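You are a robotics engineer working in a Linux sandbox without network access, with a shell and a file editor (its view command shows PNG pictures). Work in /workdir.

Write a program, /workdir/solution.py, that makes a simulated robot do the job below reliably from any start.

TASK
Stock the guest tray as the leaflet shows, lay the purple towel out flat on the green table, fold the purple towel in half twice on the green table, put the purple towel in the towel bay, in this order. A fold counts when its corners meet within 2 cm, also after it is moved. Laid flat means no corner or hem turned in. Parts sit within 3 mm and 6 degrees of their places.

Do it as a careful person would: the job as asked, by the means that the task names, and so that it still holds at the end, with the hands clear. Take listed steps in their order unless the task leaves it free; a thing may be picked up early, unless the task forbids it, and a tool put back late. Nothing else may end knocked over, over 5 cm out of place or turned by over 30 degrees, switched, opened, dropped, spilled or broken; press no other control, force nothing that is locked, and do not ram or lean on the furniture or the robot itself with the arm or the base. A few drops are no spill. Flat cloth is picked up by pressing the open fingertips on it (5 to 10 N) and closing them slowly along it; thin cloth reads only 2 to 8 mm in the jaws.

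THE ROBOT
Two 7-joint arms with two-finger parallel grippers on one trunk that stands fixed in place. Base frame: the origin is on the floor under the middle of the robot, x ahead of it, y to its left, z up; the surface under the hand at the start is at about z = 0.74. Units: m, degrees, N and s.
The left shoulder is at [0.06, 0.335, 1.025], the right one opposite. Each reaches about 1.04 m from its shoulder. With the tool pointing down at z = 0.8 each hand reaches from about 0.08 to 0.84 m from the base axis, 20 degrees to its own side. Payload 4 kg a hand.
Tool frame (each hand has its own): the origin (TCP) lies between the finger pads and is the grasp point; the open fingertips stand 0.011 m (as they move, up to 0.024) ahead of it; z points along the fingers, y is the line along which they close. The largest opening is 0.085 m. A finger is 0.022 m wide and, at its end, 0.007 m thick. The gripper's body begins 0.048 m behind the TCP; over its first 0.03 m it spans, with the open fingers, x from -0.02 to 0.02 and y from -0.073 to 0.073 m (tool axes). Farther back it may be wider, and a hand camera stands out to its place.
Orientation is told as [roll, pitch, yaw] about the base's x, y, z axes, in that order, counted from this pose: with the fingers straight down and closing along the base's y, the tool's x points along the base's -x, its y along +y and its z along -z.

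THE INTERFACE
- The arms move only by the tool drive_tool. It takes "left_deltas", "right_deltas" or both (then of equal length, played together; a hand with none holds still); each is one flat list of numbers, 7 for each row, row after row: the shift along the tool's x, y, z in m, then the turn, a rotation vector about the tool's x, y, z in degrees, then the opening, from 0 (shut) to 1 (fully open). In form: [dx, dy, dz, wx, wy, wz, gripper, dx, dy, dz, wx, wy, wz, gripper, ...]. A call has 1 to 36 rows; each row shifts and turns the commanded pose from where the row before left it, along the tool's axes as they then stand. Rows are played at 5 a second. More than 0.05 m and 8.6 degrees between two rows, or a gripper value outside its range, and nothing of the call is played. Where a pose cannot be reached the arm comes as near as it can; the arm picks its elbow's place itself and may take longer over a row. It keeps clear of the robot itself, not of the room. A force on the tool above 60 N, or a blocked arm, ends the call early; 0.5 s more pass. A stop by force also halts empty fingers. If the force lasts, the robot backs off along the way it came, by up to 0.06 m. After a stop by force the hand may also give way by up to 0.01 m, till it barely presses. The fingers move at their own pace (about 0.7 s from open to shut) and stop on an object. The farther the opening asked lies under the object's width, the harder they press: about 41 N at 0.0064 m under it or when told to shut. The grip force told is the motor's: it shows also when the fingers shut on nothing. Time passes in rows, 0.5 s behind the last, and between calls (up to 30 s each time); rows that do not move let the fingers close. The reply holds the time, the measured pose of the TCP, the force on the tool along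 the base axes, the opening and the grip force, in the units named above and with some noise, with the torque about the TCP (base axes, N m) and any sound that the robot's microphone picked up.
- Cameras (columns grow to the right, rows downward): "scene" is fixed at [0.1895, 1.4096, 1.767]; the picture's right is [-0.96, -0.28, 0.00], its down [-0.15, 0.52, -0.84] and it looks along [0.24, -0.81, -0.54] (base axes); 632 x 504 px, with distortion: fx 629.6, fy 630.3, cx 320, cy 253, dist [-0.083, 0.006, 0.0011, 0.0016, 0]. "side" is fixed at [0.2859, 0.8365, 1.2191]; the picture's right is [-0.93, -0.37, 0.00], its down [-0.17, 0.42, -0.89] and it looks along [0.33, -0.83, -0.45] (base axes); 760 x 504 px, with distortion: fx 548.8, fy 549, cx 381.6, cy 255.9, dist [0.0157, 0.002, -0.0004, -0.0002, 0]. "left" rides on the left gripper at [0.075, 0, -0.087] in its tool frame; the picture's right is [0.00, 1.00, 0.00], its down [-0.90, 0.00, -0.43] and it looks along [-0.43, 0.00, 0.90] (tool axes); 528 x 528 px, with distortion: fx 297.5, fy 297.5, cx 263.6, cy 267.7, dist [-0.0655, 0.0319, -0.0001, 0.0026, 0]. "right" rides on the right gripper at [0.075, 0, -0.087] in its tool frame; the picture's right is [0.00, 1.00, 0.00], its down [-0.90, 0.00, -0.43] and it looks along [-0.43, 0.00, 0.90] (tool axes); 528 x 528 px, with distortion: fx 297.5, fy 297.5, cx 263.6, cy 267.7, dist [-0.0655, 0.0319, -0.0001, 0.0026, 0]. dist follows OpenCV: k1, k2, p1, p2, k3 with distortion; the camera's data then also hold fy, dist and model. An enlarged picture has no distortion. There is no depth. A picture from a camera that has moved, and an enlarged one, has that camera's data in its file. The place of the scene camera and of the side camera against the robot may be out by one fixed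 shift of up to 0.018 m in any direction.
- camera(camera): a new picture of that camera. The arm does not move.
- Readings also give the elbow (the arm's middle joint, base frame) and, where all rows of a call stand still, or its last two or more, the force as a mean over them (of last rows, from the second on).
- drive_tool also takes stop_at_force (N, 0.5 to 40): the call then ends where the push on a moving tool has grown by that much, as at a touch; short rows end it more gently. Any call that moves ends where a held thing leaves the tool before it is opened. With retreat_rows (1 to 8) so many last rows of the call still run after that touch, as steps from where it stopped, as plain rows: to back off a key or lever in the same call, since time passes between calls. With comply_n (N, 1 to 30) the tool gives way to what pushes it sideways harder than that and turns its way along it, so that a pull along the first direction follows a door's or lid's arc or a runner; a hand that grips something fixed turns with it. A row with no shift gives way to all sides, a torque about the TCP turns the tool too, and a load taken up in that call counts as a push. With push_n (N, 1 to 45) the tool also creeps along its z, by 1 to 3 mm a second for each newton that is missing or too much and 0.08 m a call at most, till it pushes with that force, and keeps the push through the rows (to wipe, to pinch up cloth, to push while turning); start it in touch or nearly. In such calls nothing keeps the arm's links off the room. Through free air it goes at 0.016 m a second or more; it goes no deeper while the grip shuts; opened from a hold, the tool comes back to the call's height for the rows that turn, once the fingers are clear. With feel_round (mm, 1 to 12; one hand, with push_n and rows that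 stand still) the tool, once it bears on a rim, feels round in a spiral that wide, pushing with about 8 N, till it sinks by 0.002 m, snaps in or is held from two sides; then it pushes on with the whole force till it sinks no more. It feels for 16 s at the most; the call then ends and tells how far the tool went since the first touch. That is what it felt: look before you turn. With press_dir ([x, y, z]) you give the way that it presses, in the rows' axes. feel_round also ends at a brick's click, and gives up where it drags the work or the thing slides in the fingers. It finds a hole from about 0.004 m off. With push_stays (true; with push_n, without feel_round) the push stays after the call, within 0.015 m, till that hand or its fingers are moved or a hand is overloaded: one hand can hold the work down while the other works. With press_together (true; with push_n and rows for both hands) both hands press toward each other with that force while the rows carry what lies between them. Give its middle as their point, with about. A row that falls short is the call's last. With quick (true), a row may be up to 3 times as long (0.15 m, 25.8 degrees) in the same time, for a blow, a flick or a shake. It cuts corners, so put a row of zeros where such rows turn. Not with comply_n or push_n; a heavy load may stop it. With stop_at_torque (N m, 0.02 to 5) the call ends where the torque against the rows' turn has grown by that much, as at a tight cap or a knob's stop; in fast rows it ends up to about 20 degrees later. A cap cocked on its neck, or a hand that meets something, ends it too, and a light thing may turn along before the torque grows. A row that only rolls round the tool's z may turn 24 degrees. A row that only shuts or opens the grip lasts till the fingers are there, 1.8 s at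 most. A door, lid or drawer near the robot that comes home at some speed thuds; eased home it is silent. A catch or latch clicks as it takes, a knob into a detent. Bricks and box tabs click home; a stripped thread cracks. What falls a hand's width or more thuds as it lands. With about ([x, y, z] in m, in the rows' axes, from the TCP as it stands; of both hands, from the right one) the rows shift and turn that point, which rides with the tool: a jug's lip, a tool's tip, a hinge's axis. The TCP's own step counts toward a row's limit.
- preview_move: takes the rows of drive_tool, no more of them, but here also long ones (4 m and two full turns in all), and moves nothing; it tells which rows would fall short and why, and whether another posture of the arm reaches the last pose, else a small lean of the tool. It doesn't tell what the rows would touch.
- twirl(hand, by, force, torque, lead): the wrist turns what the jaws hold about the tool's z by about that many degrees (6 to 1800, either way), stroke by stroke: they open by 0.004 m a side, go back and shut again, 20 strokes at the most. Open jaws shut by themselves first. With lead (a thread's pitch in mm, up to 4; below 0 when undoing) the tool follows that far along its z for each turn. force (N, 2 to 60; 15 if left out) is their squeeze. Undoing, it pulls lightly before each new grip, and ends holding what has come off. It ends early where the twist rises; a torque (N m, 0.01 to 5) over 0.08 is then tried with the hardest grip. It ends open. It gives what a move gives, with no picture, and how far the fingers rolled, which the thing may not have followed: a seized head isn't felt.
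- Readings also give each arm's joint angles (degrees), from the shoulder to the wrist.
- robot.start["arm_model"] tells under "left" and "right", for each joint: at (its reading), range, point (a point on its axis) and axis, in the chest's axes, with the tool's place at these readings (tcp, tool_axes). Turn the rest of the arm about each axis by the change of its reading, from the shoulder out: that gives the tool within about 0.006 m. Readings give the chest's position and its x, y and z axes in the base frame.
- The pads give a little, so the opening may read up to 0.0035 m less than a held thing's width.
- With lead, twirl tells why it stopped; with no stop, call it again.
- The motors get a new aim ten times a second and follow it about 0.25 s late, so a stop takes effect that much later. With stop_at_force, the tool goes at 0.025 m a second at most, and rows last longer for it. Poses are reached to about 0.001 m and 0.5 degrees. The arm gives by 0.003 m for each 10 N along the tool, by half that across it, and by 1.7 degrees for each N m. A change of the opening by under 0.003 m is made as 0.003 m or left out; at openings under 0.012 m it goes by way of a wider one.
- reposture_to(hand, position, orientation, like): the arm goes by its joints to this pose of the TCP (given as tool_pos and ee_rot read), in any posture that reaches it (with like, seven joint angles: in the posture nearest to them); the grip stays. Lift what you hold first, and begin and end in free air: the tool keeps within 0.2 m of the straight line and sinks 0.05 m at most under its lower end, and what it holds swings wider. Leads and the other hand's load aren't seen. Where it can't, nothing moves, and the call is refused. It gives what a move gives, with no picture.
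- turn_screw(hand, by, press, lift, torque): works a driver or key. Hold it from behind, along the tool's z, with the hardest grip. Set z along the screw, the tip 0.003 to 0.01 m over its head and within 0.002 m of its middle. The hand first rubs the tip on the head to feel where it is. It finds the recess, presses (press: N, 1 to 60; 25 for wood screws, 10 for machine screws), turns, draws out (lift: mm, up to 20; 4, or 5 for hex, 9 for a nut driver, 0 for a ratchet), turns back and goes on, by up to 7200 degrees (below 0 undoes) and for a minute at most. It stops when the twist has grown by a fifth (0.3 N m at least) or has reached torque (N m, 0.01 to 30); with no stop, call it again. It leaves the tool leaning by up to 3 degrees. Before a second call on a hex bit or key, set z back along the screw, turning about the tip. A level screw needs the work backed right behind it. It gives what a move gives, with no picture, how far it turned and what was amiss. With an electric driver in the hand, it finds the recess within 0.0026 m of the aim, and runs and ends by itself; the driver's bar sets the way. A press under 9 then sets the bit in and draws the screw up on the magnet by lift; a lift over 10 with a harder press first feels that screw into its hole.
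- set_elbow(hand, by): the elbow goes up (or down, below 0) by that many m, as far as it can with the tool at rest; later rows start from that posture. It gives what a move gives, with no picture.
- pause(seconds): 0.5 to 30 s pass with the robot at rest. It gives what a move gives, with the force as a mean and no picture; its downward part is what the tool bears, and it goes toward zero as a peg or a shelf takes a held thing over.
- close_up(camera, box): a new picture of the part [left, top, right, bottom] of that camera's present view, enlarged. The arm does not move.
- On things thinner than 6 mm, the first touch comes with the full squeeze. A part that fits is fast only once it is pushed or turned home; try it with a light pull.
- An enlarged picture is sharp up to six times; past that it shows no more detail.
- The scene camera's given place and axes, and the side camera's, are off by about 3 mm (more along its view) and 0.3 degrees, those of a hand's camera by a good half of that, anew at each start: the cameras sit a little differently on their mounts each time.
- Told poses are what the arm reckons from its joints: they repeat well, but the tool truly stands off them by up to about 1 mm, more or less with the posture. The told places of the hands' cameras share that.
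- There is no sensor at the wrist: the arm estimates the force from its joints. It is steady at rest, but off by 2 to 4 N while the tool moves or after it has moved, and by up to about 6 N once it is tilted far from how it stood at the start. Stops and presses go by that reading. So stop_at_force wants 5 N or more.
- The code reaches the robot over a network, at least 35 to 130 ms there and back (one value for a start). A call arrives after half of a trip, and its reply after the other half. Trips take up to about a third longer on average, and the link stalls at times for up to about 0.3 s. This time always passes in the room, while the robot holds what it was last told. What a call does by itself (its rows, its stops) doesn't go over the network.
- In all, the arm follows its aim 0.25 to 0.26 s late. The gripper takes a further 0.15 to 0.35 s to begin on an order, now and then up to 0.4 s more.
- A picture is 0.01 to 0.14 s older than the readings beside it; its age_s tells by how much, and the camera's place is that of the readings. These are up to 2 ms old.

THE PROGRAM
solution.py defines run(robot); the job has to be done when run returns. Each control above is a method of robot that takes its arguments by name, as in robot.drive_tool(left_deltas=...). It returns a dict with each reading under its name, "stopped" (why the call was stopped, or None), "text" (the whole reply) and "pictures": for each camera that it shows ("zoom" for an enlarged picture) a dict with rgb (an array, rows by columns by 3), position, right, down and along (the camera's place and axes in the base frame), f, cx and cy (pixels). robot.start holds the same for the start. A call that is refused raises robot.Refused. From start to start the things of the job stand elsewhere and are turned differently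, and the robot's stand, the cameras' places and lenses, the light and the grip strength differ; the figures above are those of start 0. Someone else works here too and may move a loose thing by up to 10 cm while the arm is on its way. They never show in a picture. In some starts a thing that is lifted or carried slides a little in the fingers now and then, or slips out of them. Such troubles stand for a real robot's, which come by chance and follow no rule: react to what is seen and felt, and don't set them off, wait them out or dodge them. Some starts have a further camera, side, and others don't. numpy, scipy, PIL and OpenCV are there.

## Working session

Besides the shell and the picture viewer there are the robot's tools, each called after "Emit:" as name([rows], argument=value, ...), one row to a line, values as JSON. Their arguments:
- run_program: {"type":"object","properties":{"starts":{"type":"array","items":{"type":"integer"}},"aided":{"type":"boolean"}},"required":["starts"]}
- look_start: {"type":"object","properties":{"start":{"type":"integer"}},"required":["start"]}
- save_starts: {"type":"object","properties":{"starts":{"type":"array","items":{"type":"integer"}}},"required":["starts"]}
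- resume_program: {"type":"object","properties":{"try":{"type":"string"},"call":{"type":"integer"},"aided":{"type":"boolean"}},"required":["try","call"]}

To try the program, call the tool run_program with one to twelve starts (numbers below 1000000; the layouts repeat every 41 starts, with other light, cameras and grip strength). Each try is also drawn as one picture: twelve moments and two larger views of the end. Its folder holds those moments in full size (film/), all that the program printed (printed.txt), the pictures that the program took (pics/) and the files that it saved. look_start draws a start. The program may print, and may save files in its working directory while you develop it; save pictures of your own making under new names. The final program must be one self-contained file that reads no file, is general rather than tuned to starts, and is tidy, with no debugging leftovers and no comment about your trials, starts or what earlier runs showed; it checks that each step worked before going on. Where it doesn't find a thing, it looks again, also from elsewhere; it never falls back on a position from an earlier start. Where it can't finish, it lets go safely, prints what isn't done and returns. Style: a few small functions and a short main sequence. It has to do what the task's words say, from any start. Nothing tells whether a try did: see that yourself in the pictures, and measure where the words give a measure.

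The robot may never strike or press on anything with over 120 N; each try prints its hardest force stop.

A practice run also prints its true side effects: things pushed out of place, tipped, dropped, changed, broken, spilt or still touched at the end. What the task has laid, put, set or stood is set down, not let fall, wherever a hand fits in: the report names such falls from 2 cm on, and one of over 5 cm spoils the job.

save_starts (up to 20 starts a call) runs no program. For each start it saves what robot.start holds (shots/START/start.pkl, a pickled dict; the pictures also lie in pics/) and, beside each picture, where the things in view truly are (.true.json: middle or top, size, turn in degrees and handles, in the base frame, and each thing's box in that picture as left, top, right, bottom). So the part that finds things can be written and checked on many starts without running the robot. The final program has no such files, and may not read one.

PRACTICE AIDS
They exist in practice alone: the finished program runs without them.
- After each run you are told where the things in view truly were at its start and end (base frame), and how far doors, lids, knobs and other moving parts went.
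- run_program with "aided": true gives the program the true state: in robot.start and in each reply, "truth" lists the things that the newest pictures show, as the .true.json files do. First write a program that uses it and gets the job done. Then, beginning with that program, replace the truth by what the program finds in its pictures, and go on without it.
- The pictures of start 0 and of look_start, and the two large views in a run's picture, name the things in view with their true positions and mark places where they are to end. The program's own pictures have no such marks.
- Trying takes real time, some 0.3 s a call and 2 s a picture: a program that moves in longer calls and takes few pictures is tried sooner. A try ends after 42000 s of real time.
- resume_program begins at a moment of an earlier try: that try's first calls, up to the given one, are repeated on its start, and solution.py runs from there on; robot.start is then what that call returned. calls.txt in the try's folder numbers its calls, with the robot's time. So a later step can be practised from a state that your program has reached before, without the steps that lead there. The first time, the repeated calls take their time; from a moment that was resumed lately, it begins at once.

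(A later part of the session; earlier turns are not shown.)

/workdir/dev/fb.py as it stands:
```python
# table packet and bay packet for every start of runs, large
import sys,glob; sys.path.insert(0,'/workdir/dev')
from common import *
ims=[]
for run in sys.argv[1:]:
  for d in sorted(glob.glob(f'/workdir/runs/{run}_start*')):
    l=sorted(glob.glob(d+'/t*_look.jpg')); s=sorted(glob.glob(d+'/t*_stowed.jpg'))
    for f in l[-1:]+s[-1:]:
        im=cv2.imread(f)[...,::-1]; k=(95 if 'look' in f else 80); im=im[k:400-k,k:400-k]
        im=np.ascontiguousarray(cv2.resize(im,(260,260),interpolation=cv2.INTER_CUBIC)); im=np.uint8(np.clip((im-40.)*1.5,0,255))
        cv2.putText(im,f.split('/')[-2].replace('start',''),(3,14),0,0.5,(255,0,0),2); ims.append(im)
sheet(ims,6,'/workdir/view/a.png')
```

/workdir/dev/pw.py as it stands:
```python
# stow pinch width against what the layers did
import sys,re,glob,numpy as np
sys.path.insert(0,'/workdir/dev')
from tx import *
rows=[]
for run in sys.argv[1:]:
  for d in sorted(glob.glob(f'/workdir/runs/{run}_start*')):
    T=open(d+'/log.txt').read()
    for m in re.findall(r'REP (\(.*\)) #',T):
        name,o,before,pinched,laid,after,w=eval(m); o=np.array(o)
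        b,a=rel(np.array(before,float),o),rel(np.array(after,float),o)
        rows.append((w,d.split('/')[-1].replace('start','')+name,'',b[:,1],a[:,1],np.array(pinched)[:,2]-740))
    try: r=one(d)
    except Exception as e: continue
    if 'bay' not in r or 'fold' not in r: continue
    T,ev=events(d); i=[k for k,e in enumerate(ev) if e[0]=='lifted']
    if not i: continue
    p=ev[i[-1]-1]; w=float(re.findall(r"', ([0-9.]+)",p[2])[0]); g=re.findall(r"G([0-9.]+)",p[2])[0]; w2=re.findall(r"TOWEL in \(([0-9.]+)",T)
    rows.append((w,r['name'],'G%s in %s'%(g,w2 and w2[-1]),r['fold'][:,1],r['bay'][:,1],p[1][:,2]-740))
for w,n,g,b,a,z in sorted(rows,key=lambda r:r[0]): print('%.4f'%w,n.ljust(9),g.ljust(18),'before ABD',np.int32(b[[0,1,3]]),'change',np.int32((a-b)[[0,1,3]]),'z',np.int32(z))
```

Emit:
run_program(starts=[399,425,445,413,438,430,441], aided=true)

```text
start 399: the program ran to its end; ended at 894 s after 430 calls; force stops 0; side effects: none; picture: runs/067_start399/film.png
truly, at the start (base frame, m): guest tray middle [0.641, -0.502, 0.753], turned -55.0 degrees; green rinsing cup middle [0.6, 0.342, 0.784], turned -94.0 degrees; green cup lid middle [0.51, 0.348, 0.761], turned -94.0 degrees; shampoo bottle middle [0.427, 0.355, 0.79], turned -4.0 degrees; body wash bottle middle [0.449, 0.44, 0.755], turned -3.0 degrees; white soap dish middle [0.417, 0.264, 0.756], turned 71.0 degrees; yellow soap bar middle [0.523, 0.247, 0.759], turned -94.0 degrees; toothbrush box middle [0.686, 0.356, 0.827], turned -94.0 degrees; toothbrush box middle [0.682, 0.296, 0.827], turned -94.0 degrees; purple towel middle [0.569, -0.049, 0.754], its own corners [[0.7, 0.069, 0.743], [0.455, 0.125, 0.744], [0.45, -0.167, 0.743], [0.646, -0.225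, 0.758]], 62% lying open; green table top [0.77, -0.05, 0.74], turned -90.0 degrees; towel bay top [0.584, -0.542, 0.745], turned -55.0 degrees; grey parts board middle [0.561, 0.289, 0.753], turned -94.0 degrees
truly, at the end (base frame, m): guest tray middle [0.64, -0.502, 0.753], turned -56.0 degrees; green rinsing cup middle [0.716, -0.375, 0.791], turned -111.0 degrees; green cup lid middle [0.717, -0.375, 0.836], turned -105.0 degrees; shampoo bottle middle [0.703, -0.476, 0.788], turned -57.0 degrees; body wash bottle middle [0.737, -0.527, 0.788], turned -57.0 degrees; white soap dish middle [0.663, -0.416, 0.769], turned -56.0 degrees; yellow soap bar middle [0.662, -0.417, 0.776], turned -56.0 degrees; toothbrush box middle [0.798, -0.481, 0.825], turned 124.0 degrees; toothbrush box middle [0.764, -0.431, 0.825], turned -55.0 degrees; purple towel middle [0.589, -0.547, 0.757], its own corners [[0.553, -0.651, 0.758], [0.545, -0.64, 0.769], [0.545, -0.645, 0.748], [0.551, -0.646, 0.753]], 27% lying open; green table top [0.77, -0.05, 0.74], turned -90.0 degrees; towel bay top [0.583, -0.541, 0.745], turned -56.0 degrees; grey parts board middle [0.561, 0.289, 0.753], turned -94.0 degrees
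truly, parts that move: brown carton left bottom flap turns from 90 (shut) to 0 (open) degrees: 0 at the start, 0 to 0 on the way, 0 at the end; brown carton front bottom flap turns from 90 (shut) to 0 (open) degrees: 0 at the start, 0 to 0 on the way, 0 at the end; brown carton back bottom flap turns from 90 (shut) to 0 (open) degrees: 0 at the start, 0 to 0 on the way, 0 at the end; brown carton right bottom flap turns from 90 (shut) to 0 (open) degrees: -0 at the start, -0 to -0 on the way, -0 at the end
Trouble: the toothbrush box would not go into its seat
Trouble: the toothbrush box would not go into its seat

start 425: the program ran to its end; ended at 838 s after 402 calls; force stops 0; side effects: none; picture: runs/067_start425/film.png
truly, at the start (base frame, m): guest tray middle [0.744, -0.579, 0.753], turned 39.0 degrees; green rinsing cup middle [0.608, 0.287, 0.784], turned -90.0 degrees; green cup lid middle [0.518, 0.287, 0.761], turned -90.0 degrees; shampoo bottle middle [0.687, 0.171, 0.79], turned -90.0 degrees; body wash bottle middle [0.617, 0.171, 0.79], turned -90.0 degrees; white soap dish middle [0.407, 0.177, 0.754], turned 158.0 degrees; yellow soap bar middle [0.432, 0.306, 0.759], turned -104.0 degrees; toothbrush box middle [0.693, 0.306, 0.827], turned -90.0 degrees; toothbrush box middle [0.692, 0.246, 0.827], turned -90.0 degrees; purple towel middle [0.582, -0.122, 0.754], its own corners [[0.709, 0.002, 0.743], [0.462, 0.048, 0.744], [0.468, -0.244, 0.743], [0.666, -0.294, 0.758]], 62% lying open; green table top [0.77, -0.1, 0.74], turned -90.0 degrees; towel bay top [0.788, -0.633, 0.745], turned 39.0 degrees; grey parts board middle [0.572, 0.232, 0.753], turned -90.0 degrees; dried plum tin middle [0.463, -0.29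, 0.561], turned -90.0 degrees
truly, at the end (base frame, m): guest tray middle [0.744, -0.579, 0.753], turned 39.0 degrees; green rinsing cup middle [0.612, -0.513, 0.791], turned -102.0 degrees; green cup lid middle [0.613, -0.512, 0.836], turned -100.0 degrees; shampoo bottle middle [0.714, -0.519, 0.788], turned 39.0 degrees; body wash bottle middle [0.763, -0.48, 0.788], turned 38.0 degrees; white soap dish middle [0.658, -0.564, 0.769], turned 39.0 degrees; yellow soap bar middle [0.658, -0.564, 0.776], turned -141.0 degrees; toothbrush box middle [0.665, -0.46, 0.825], turned -141.0 degrees; toothbrush box middle [0.711, -0.424, 0.825], turned 39.0 degrees; purple towel middle [0.789, -0.633, 0.76], its own corners [[0.762, -0.738, 0.759], [0.764, -0.733, 0.77], [0.769, -0.737, 0.748], [0.775, -0.74, 0.754]], 26% lying open; green table top [0.77, -0.1, 0.74], turned -90.0 degrees; towel bay top [0.788, -0.633, 0.745], turned 39.0 degrees; grey parts board middle [0.572, 0.232, 0.753], turned -90.0 degrees
truly, parts that move: brown carton front bottom flap turns from 90 (shut) to 0 (open) degrees: 0 at the start, 0 to 0 on the way, 0 at the end
Trouble: the toothbrush box does not sit in its place
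Trouble: the toothbrush box lies otherwise than it seemed
Trouble: the right hand fell short

start 445: the program ran to its end; ended at 661 s after 353 calls; force stops 0; side effects: none; picture: runs/067_start445/film.png
truly, at the start (base frame, m): guest tray middle [0.744, -0.462, 0.753], turned 106.0 degrees; green rinsing cup middle [0.412, 0.356, 0.784], turned -70.0 degrees; green cup lid middle [0.5, 0.355, 0.761], turned -87.0 degrees; shampoo bottle middle [0.675, 0.248, 0.79], turned -87.0 degrees; body wash bottle middle [0.605, 0.245, 0.79], turned -87.0 degrees; white soap dish middle [0.434, 0.249, 0.756], turned 37.0 degrees; yellow soap bar middle [0.524, 0.256, 0.759], turned -87.0 degrees; toothbrush box middle [0.673, 0.383, 0.827], turned -87.0 degrees; toothbrush box middle [0.676, 0.323, 0.827], turned -87.0 degrees; purple towel middle [0.568, -0.036, 0.754], its own corners [[0.662, 0.114, 0.743], [0.411, 0.1, 0.744], [0.486, -0.182, 0.743], [0.69, -0.184, 0.758]], 63% lying open; green table top [0.77, -0.05, 0.74], turned -90.0 degrees; towel bay top [0.812, -0.442, 0.745], turned 106.0 degrees; grey parts board middle [0.557, 0.303, 0.753], turned -87.0 degrees
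truly, at the end (base frame, m): guest tray middle [0.744, -0.461, 0.753], turned 107.0 degrees; green rinsing cup middle [0.632, -0.559, 0.791], turned -79.0 degrees; green cup lid middle [0.633, -0.559, 0.836], turned -98.0 degrees; shampoo bottle middle [0.677, -0.468, 0.788], turned 106.0 degrees; body wash bottle middle [0.658, -0.407, 0.788], turned 107.0 degrees; white soap dish middle [0.696, -0.536, 0.769], turned -73.0 degrees; yellow soap bar middle [0.699, -0.536, 0.776], turned -74.0 degrees; toothbrush box middle [0.605, -0.49, 0.825], turned -73.0 degrees; toothbrush box middle [0.587, -0.433, 0.825], turned -73.0 degrees; purple towel middle [0.811, -0.442, 0.758], its own corners [[0.747, -0.533, 0.748], [0.739, -0.526, 0.763], [0.739, -0.509, 0.748], [0.744, -0.523, 0.749]], 26% lying open; green table top [0.77, -0.05, 0.74], turned -90.0 degrees; towel bay top [0.811, -0.442, 0.745], turned 107.0 degrees; grey parts board middle [0.557, 0.303, 0.753], turned -87.0 degrees
truly, parts that move: brown carton left bottom flap turns from 90 (shut) to 0 (open) degrees: 0 at the start, 0 to 0 on the way, 0 at the end; brown carton front bottom flap turns from 90 (shut) to 0 (open) degrees: 0 at the start, 0 to 0 on the way, 0 at the end; brown carton back bottom flap turns from 90 (shut) to 0 (open) degrees: 0 at the start, 0 to 0 on the way, 0 at the end
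Trouble: stopped in row 7 (left hand): the held thing left the tool; the commanded pose is now the measured one

start 413: the program ran to its end; ended at 720 s after 372 calls; force stops 0; side effects: none; picture: runs/067_start413/film.png
truly, at the start (base frame, m): guest tray middle [0.574, -0.545, 0.753], turned -109.0 degrees; green rinsing cup middle [0.505, 0.255, 0.784], turned -90.0 degrees; green cup lid middle [0.304, 0.27, 0.758], turned 15.0 degrees; shampoo bottle middle [0.585, 0.14, 0.79], turned -90.0 degrees; body wash bottle middle [0.515, 0.14, 0.79], turned -90.0 degrees; white soap dish middle [0.3, 0.095, 0.754], turned 1.0 degrees; yellow soap bar middle [0.435, 0.155, 0.759], turned -90.0 degrees; toothbrush box middle [0.59, 0.275, 0.827], turned -90.0 degrees; toothbrush box middle [0.59, 0.215, 0.827], turned -90.0 degrees; purple towel middle [0.488, -0.156, 0.754], its own corners [[0.626, -0.046, 0.743], [0.385, 0.024, 0.744], [0.362, -0.267, 0.743], [0.555, -0.336, 0.758]], 62% lying open; green table top [0.67, -0.15, 0.74], turned -90.0 degrees; towel bay top [0.507, -0.522, 0.745], turned -109.0 degrees; grey parts board middle [0.47, 0.2, 0.753], turned -90.0 degrees
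truly, at the end (base frame, m): guest tray middle [0.573, -0.544, 0.753], turned -109.0 degrees; green rinsing cup middle [0.72, -0.529, 0.791], turned -94.0 degrees; green cup lid middle [0.721, -0.528, 0.836], turned 29.0 degrees; shampoo bottle middle [0.632, -0.578, 0.788], turned -109.0 degrees; body wash bottle middle [0.612, -0.637, 0.788], turned -109.0 degrees; white soap dish middle [0.655, -0.511, 0.769], turned 71.0 degrees; yellow soap bar middle [0.653, -0.509, 0.776], turned -109.0 degrees; toothbrush box middle [0.685, -0.658, 0.825], turned -109.0 degrees; toothbrush box middle [0.704, -0.601, 0.825], turned -109.0 degrees; purple towel middle [0.505, -0.527, 0.757], its own corners [[0.399, -0.567, 0.758], [0.408, -0.548, 0.766], [0.405, -0.557, 0.748], [0.402, -0.562, 0.753]], 27% lying open; green table top [0.67, -0.15, 0.74], turned -90.0 degrees; towel bay top [0.507, -0.522, 0.745], turned -109.0 degrees; grey parts board middle [0.47, 0.2, 0.753], turned -90.0 degrees
truly, parts that move: brown carton left bottom flap turns from 90 (shut) to 0 (open) degrees: 0 at the start, 0 to 0 on the way, 0 at the end; brown carton front bottom flap turns from 90 (shut) to 0 (open) degrees: 0 at the start, 0 to 0 on the way, 0 at the end; brown carton back bottom flap turns from 90 (shut) to 0 (open) degrees: 0 at the start, 0 to 0 on the way, 0 at the end
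Trouble: the cup is no longer where it was
Trouble: the cup does not sit in its place

start 438: the program ran to its end; ended at 637 s after 315 calls; force stops 0; side effects: none; picture: runs/067_start438/film.png
truly, at the start (base frame, m): guest tray middle [0.506, -0.389, 0.753], turned -89.0 degrees; green rinsing cup middle [0.32, 0.387, 0.783], turned -145.0 degrees; green cup lid middle [0.428, 0.371, 0.761], turned -91.0 degrees; shampoo bottle middle [0.595, 0.252, 0.79], turned -91.0 degrees; body wash bottle middle [0.525, 0.254, 0.79], turned -91.0 degrees; white soap dish middle [0.354, 0.216, 0.756], turned 61.0 degrees; yellow soap bar middle [0.445, 0.271, 0.759], turned -91.0 degrees; toothbrush box middle [0.603, 0.387, 0.827], turned -91.0 degrees; toothbrush box middle [0.602, 0.327, 0.827], turned -91.0 degrees; purple towel middle [0.564, -0.057, 0.754], its own corners [[0.71, 0.042, 0.743], [0.475, 0.13, 0.744], [0.43, -0.159, 0.743], [0.617, -0.242, 0.758]], 63% lying open; green table top [0.67, -0.05, 0.74], turned -90.0 degrees; towel bay top [0.436, -0.39, 0.745], turned -89.0 degrees; grey parts board middle [0.481, 0.315, 0.753], turned -91.0 degrees
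truly, at the end (base frame, m): guest tray middle [0.506, -0.389, 0.753], turned -89.0 degrees; green rinsing cup middle [0.64, -0.326, 0.791], turned 157.0 degrees; green cup lid middle [0.64, -0.326, 0.836], turned -157.0 degrees; shampoo bottle middle [0.573, -0.402, 0.788], turned -89.0 degrees; body wash bottle middle [0.573, -0.464, 0.788], turned -91.0 degrees; white soap dish middle [0.57, -0.331, 0.769], turned 91.0 degrees; yellow soap bar middle [0.572, -0.33, 0.776], turned -89.0 degrees; toothbrush box middle [0.649, -0.459, 0.825], turned -89.0 degrees; toothbrush box middle [0.648, -0.4, 0.825], turned -89.0 degrees; purple towel middle [0.433, -0.399, 0.759], its own corners [[0.358, -0.479, 0.758], [0.352, -0.473, 0.765], [0.364, -0.473, 0.748], [0.361, -0.481, 0.753]], 27% lying open; green table top [0.67, -0.05, 0.74], turned -90.0 degrees; towel bay top [0.436, -0.39, 0.745], turned -89.0 degrees; grey parts board middle [0.481, 0.315, 0.753], turned -91.0 degrees

start 430: the program ran to its end; ended at 746 s after 368 calls; force stops 0; side effects: none; picture: runs/067_start430/film.png
truly, at the start (base frame, m): guest tray middle [0.583, -0.528, 0.753], turned -41.0 degrees; green rinsing cup middle [0.57, 0.322, 0.784], turned -94.0 degrees; green cup lid middle [0.48, 0.329, 0.761], turned -94.0 degrees; shampoo bottle middle [0.641, 0.201, 0.79], turned -94.0 degrees; body wash bottle middle [0.407, 0.26, 0.79], turned 80.0 degrees; white soap dish middle [0.367, 0.346, 0.754], turned 115.0 degrees; yellow soap bar middle [0.369, 0.209, 0.758], turned 6.0 degrees; toothbrush box middle [0.656, 0.336, 0.827], turned -94.0 degrees; toothbrush box middle [0.652, 0.276, 0.827], turned -94.0 degrees; purple towel middle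 [0.548, -0.073, 0.754], its own corners [[0.697, 0.021, 0.743], [0.465, 0.117, 0.744], [0.411, -0.17, 0.743], [0.594, -0.26, 0.758]], 63% lying open; green table top [0.72, -0.1, 0.74], turned -90.0 degrees; towel bay top [0.537, -0.58, 0.745], turned -41.0 degrees; grey parts board middle [0.531, 0.27, 0.753], turned -94.0 degrees; leaflet middle [0.865, -0.008, 0.873], turned -106.0 degrees
truly, at the end (base frame, m): guest tray middle [0.583, -0.528, 0.753], turned -41.0 degrees; green rinsing cup middle [0.625, -0.385, 0.791], turned -104.0 degrees; green cup lid middle [0.625, -0.386, 0.836], turned -98.0 degrees; shampoo bottle middle [0.636, -0.487, 0.788], turned -41.0 degrees; body wash bottle middle [0.683, -0.528, 0.788], turned -41.0 degrees; white soap dish middle [0.582, -0.439, 0.769], turned 139.0 degrees; yellow soap bar middle [0.582, -0.44, 0.776], turned -41.0 degrees; toothbrush box middle [0.73, -0.467, 0.825], turned 139.0 degrees; toothbrush box middle [0.685, -0.428, 0.825], turned -41.0 degrees; purple towel middle [0.531, -0.581, 0.759], its own corners [[0.422, -0.581, 0.748], [0.421, -0.576, 0.76], [0.434, -0.56, 0.748], [0.427, -0.571, 0.751]], 26% lying open; green table top [0.72, -0.1, 0.74], turned -90.0 degrees; towel bay top [0.536, -0.58, 0.745], turned -41.0 degrees; grey parts board middle [0.531, 0.27, 0.753], turned -94.0 degrees

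start 441: the program ran to its end; ended at 900 s after 452 calls; force stops 0; side effects: none; picture: runs/067_start441/film.png
truly, at the start (base frame, m): guest tray middle [0.591, -0.366, 0.753], turned 8.0 degrees; green rinsing cup middle [0.596, 0.436, 0.784], turned -93.0 degrees; green cup lid middle [0.506, 0.44, 0.761], turned -93.0 degrees; shampoo bottle middle [0.67, 0.317, 0.79], turned -93.0 degrees; body wash bottle middle [0.6, 0.321, 0.79], turned -93.0 degrees; white soap dish middle [0.413, 0.294, 0.756], turned 176.0 degrees; yellow soap bar middle [0.44, 0.5, 0.757], turned 104.0 degrees; toothbrush box middle [0.682, 0.452, 0.827], turned -93.0 degrees; toothbrush box middle [0.679, 0.392, 0.827], turned -93.0 degrees; purple towel middle [0.62, 0.086, 0.754], its own corners [[0.751, 0.206, 0.743], [0.505, 0.26, 0.744], [0.502, -0.032, 0.743], [0.698, -0.089, 0.758]], 62% lying open; green table top [0.77, 0.05, 0.74], turned -90.0 degrees; towel bay top [0.601, -0.435, 0.745], turned 8.0 degrees; grey parts board middle [0.558, 0.383, 0.753], turned -93.0 degrees
truly, at the end (base frame, m): guest tray middle [0.591, -0.365, 0.753], turned 8.0 degrees; green rinsing cup middle [0.512, -0.241, 0.791], turned -103.0 degrees; green cup lid middle [0.512, -0.241, 0.836], turned -103.0 degrees; shampoo bottle middle [0.595, -0.298, 0.788], turned 9.0 degrees; body wash bottle middle [0.658, -0.29, 0.788], turned 9.0 degrees; white soap dish middle [0.525, -0.308, 0.769], turned -172.0 degrees; yellow soap bar middle [0.526, -0.309, 0.776], turned -172.0 degrees; toothbrush box middle [0.644, -0.215, 0.825], turned -172.0 degrees; toothbrush box middle [0.584, -0.224, 0.825], turned -172.0 degrees; purple towel middle [0.599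, -0.434, 0.759], its own corners [[0.532, -0.524, 0.757], [0.536, -0.52, 0.766], [0.54, -0.519, 0.748], [0.542, -0.527, 0.753]], 26% lying open; green table top [0.77, 0.05, 0.74], turned -90.0 degrees; towel bay top [0.601, -0.435, 0.745], turned 8.0 degrees; grey parts board middle [0.558, 0.383, 0.753], turned -93.0 degrees
truly, parts that move: brown carton left bottom flap turns from 90 (shut) to 0 (open) degrees: 0 at the start, 0 to 0 on the way, 0 at the end; brown carton front bottom flap turns from 90 (shut) to 0 (open) degrees: 0 at the start, 0 to 0 on the way, 0 at the end; brown carton back bottom flap turns from 90 (shut) to 0 (open) degrees: 0 at the start, 0 to 0 on the way, 0 at the end; brown carton right bottom flap turns from 90 (shut) to 0 (open) degrees: -0 at the start, -0 to -0 on the way, -0 at the end
Trouble: the fingers missed the lid
Trouble: the tray is no longer where it was
Trouble: the tray is no longer where it was
Trouble: the tray is no longer where it was
```

```bash
cd /workdir; python3 dev/tx.py 067; python3 dev/pw.py 067; python3 dev/ext.py 067; for s in 445 430 413; do sed -n '/stow options/,$p' runs/067_start$s/log.txt | cut -c1-200 | grep -v shown; done; python3 dev/fb.py 067
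```

```text
067_399 d2 T2 r1  AB,DC  -2,  7  -3, -5 | aim  -5,  7 | ABD  -1, 11  -5, -1   0, -5 zB 24 [16 16] | bay  -3, 10  -3, -4  -4,  4 zB 24 [13 13] 
067_413 d2 T2 l1  AB,DC   2,  9   1, -3 | aim  -4,  8 | ABD   4, 10   0, -3   4, -3 zB 21 [13 13] | bay   3, 11   0, -9   2,  6 zB 21 [20 20] 
067_425 d2 T3 r1  AB,DC   4, 11   1, -2 | aim  -5,  9 | ABD   4, 12  -2,  5   4, -2 zB 25 [14 14] | bay   6, -4   1, -6  -3,  6 zB 25 [13 13] 
067_430 d2 T0 l1  AB,DC   2, 14   0, -3 | aim  -3, 12 | ABD   1, 14   2,  8   2, -3 zB 20 [17 17] | bay  -4, 24   0, 21  -1, 13 zB 15 [20 24] 
067_438 d1 T0 l1  AB,DC  -8, 15   2,  1 | aim   2, 17 | ABD   7, 11  10,  5   6,  1 zB 20 [11 13] | bay   6,  6  12, -1   4,  8 zB 20 [12 12] 
067_441 d1 T4 l1  AB,DC   1, 13  -1,  3 | aim  -3, 17 | ABD   7, 10   2,  7   2,  3 zB 21 [ 8 12] | bay   9,  3   4,  0   0,  8 zB 21 [10 10] 
067_445 d2 T1 r1  AB,DC  -4, 11  -2,  0 | aim  -7, 16 | ABD   4, 17   0, 10   1,  1 zB 25 [16 17] | bay   1, 25   6, 16   0, 15 zB 18 [16 25] 
0.0123 067_438   G44.4 in 0.0115    before ABD [11  5  1] change [-5 -6  6] z [32 68 17 28]
0.0129 067_413   G38.2 in 0.0115    before ABD [10 -2 -2] change [ 1 -6  8] z [27 67  9 24]
0.0129 067_441   G44.0 in 0.0115    before ABD [9 6 2] change [-6 -6  5] z [34 46 13 28]
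0.0132 067_425   G36.3 in 0.0115    before ABD [11  5 -2] change [-15 -11   8] z [30 71 12 30]
0.0135 067_399   G28.3 in 0.0119    before ABD [10 -1 -4] change [-1 -2  9] z [25 63  8 23]
0.0137 067_430   G38.7 in 0.012     before ABD [14  8 -2] change [10 12 15] z [15 44 10 23]
0.0139 067_445   G41.9 in 0.0133    before ABD [16  9  0] change [ 8  5 13] z [14 40  9 16]
067_start399  r 563 out  100 spine  -92 sides  -82   87 [[67, -92], [102, 62], [-49, 96], [-92, -61]] [[67, -89], [54, -89], [58, -92], [62, -88]]
067_start413  r 483 out   96 spine  -91 sides  -82   80 [[72, -90], [96, 60], [-54, 89], [-91, -66]] [[73, -91], [53, -87], [62, -88], [68, -89]]
067_start425  r 784 out   82 spine  -82 sides  -87   90 [[61, -90], [91, 70], [-66, 89], [-92, -72]] [[63, -88], [61, -83], [67, -82], [73, -80]]
067_start430  r 534 out   91 spine  -75 sides  -95   88 [[70, -95], [96, 62], [-41, 89], [-93, -77]] [[71, -89], [67, -93], [47, -92], [60, -91]]
067_start438  r 379 out   92 spine  -77 sides  -84   77 [[75, -90], [78, 77], [-61, 72], [-78, -86]] [[83, -84], [76, -89], [77, -77], [85, -81]]
067_start441  r 549 out   75 spine  -78 sides  -91   86 [[76, -84], [68, 78], [-74, 77], [-78, -83]] [[75, -84], [71, -79], [71, -75], [79, -75]]
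067_start445  r 758 out   97 spine -101 sides  -88   83 [[57, -95], [99, 62], [-54, 86], [-103, -66]] [[64, -92], [55, -97], [39, -91], [54, -91]]
[332 608 1215] stow options [-1.0254, -1.0136, -1.0233, -1.0001, -0.0259, -0.0048, 0.0044, 0.0028] [[5, 4], [5, 4], [12, 10], [0, -24], [0, -24]]
[337 620 1281] TOWEL pinched [('right', 0.0099, 'G44.0', [-0.9, -2.8, 5.3], array([ 0.4485, -0.1996,  0.7749]), np.float64(0.0614), [-11.8, 41.3, -21.2, 116.9, -16.5, 23.3, 11.3])]
[337 620 1281]    true [[401, -219, 763], [401, -209, 802], [408, -208, 756], [405, -211, 764]] 0.22 0.802
[338 623 1300] TOWEL let go 
[338 623 1300]    true [[392, -247, 747], [393, -241, 764], [399, -231, 743], [395, -233, 749]] 0.27 0.781
[341 627 1305] TOWEL look [[557, -96], [395, -85], [392, -249], [548, -248]] [162 164 156 151] 0.0242
[341 627 1305]    true [[392, -247, 747], [393, -241, 764], [399, -231, 743], [395, -233, 749]] 0.27 0.781
[341 627 1305] stow options [-1.0283, -1.0128, -1.0246, -1.0089, -0.0286, -0.0059, 0.0049, -0.001] [[5, 4], [5, 9], [12, 10], [0, -24], [0, -24]]
[346 638 1353] TOWEL pinched [('right', 0.0139, 'G41.9', [-3.0, -2.5, 5.1], array([ 0.4488, -0.1847,  0.7747]), np.float64(0.0719), [-9.3, 40.9, -20.9, 117.8, -18.3, 20.9, 8.0])]
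[346 638 1353]    true [[400, -199, 754], [396, -198, 780], [401, -190, 749], [400, -193, 756]] 0.22 0.801
[347 642 1384] TOWEL lifted 
[347 642 1384]    true [[401, -107, 886], [398, -103, 911], [401, -96, 876], [401, -100, 886]] 0.11 0.93
[348 646 1435] TOWEL over 
[348 646 1435]    true [[731, -381, 891], [725, -378, 914], [726, -372, 878], [727, -373, 892]] 0.11 0.938
[349 650 1485] TOWEL in (0.0133, 37.9, [-1.2, -0.1, 0.2])
[349 650 1485]    true [[747, -491, 792], [739, -475, 809], [744, -493, 769], [743, -484, 788]] 0.2 0.822
[350 653 1505] TOWEL let go 
[350 653 1505]    true [[747, -533, 748], [739, -526, 763], [739, -509, 748], [744, -523, 749]] 0.26 0.784
[350 653 1505] bay [ 811.4 -441.6  745. ] yaw 106.7 tilt 0.0 outward [ 0.34 -0.94  0.  ]
[352 658 1512] tray 0.69 [ 744.1 -461.7  740.5] yaw 106.7 tilt 0.1 moved [-3, 1]
[352 658 1512] TOWEL stowed [[874, -361], [714, -367], [741, -528], [904, -514]] [160 163 163 155] 0.0256
[352 658 1512]    true [[747, -533, 748], [739, -526, 763], [739, -509, 748], [744, -523, 749]] 0.26 0.784
[352 658 1512] in bay [-93, -89, -5] [96, 94, -5]
[353 661 1515] end
[347 690 1322] stow options [-0.99, -0.9916, -0.9934, -0.9971, 0.0139, 0.0074, 0.0126, 0.0145] [[0, 9], [0, 9], [0, 9], [0, -24], [0, -24]]
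[352 702 1380] TOWEL pinched [('right', 0.0104, 'G36.9', [-0.2, -4.4, 6.5], array([ 0.4032, -0.1912,  0.775 ]), np.float64(0.0612), [-8.7, 37.9, -19.2, 126.0, -29.5, 16.8, 20.5])]
[352 702 1380]    true [[359, -208, 759], [353, -207, 793], [365, -207, 749], [357, -203, 760]] 0.22 0.801
[353 705 1400] TOWEL let go 
[353 705 1400]    true [[347, -239, 748], [344, -233, 759], [349, -226, 743], [345, -224, 749]] 0.27 0.779
[356 709 1405] TOWEL look [[511, -98], [350, -75], [344, -230], [500, -244]] [162 155 157 145] 0.0244
[356 709 1405]    true [[347, -239, 748], [344, -233, 759], [349, -226, 743], [345, -224, 749]] 0.27 0.779
[356 709 1405] stow options [-0.9984, -0.9963, -0.9953, -0.9932, -0.9861, -0.9925, -0.9879, -0.9854] [[0, 9], [0, 9], [0, 9], [0, -24], [0, -24]]
[361 720 1453] TOWEL pinched [('right', 0.0137, 'G38.7', [-2.1, -2.6, 4.2], array([ 0.4009, -0.1787,  0.7744]), np.float64(0.0717), [-9.0, 38.5, -21.8, 127.0, -29.5, 14.0, 17.3])]
[361 720 1453]    true [[355, -193, 755], [346, -190, 784], [351, -191, 750], [351, -187, 763]] 0.22 0.806
[362 724 1492] TOWEL lifted 
[362 724 1492]    true [[361, -100, 888], [352, -90, 915], [354, -99, 881], [355, -91, 893]] 0.11 0.934
[363 731 1581] TOWEL over 
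[363 731 1581]    true [[545, -486, 896], [544, -470, 926], [541, -485, 883], [544, -477, 902]] 0.14 0.936
[364 735 1639] TOWEL in (0.012, 33.9, [1.4, -1.1, 1.5])
[364 735 1639]    true [[459, -556, 789], [473, -524, 810], [449, -559, 768], [460, -546, 791]] 0.2 0.818
[365 738 1657] TOWEL let go 
[365 738 1657]    true [[422, -581, 748], [421, -576, 760], [434, -560, 748], [427, -571, 751]] 0.26 0.786
[365 738 1657] bay [ 535.1 -580.3  745. ] yaw -41.1 tilt 0.0 outward [-0.62 -0.79  0.  ]
[367 744 1665] tray 0.6 [ 585.2 -523.4  739.6] yaw -41.1 tilt 0.0 moved [41, 42]
[367 744 1665] TOWEL stowed [[532, -460], [417, -577], [525, -694], [631, -603]] [163 159 139 173] 0.024
[367 744 1665]    true [[422, -581, 748], [421, -576, 760], [434, -560, 748], [427, -571, 751]] 0.26 0.786
[367 744 1665] in bay [-90, -96, -5] [84, 80, -5]
[368 746 1667] end
[360 687 1336] stow options [-0.9903, -0.991, -0.9901, -0.9919, -0.9851, -0.989, -0.9945, -0.9869] [[0, 9], [0, 9], [0, 9], [0, -24], [0, -24]]
[365 698 1385] TOWEL pinched [('right', 0.0129, 'G38.2', [0.5, -1.7, 7.4], array([ 0.3531, -0.2249,  0.7767]), np.float64(0.0606), [-16.5, 35.9, -21.5, 134.9, -36.2, 13.1, 33.7])]
[365 698 1385]    true [[304, -240, 767], [312, -209, 807], [308, -234, 749], [302, -236, 764]] 0.22 0.807
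[366 702 1420] TOWEL lifted 
[366 702 1420]    true [[306, -133, 906], [313, -98, 940], [308, -128, 886], [304, -130, 901]] 0.11 0.94
[367 705 1458] TOWEL over 
[367 705 1458]    true [[479, -422, 909], [493, -391, 947], [482, -417, 891], [478, -418, 904]] 0.1 0.947
[368 709 1514] TOWEL in (0.0115, 35.2, [2.4, -0.8, 2.1])
[368 709 1514]    true [[423, -520, 792], [443, -480, 803], [423, -535, 769], [421, -520, 786]] 0.2 0.821
[369 712 1535] TOWEL let go 
[369 712 1535]    true [[399, -567, 758], [408, -548, 766], [405, -557, 748], [402, -562, 753]] 0.27 0.781
[369 712 1535] bay [ 506.5 -520.9  745. ] yaw -108.7 tilt 0.0 outward [-0.27 -0.96  0.  ]
[371 718 1542] tray 0.6 [ 572.8 -543.1  739.9] yaw -108.7 tilt 0.0 moved [-1, 2]
[371 718 1542] TOWEL stowed [[608, -493], [467, -414], [400, -566], [539, -631]] [160 166 154 154] 0.0241
[371 718 1542]    true [[399, -567, 758], [408, -548, 766], [405, -557, 748], [402, -562, 753]] 0.27 0.781
[371 718 1542] in bay [-87, -87, -5] [92, 86, -5]
[372 720 1545] end
```

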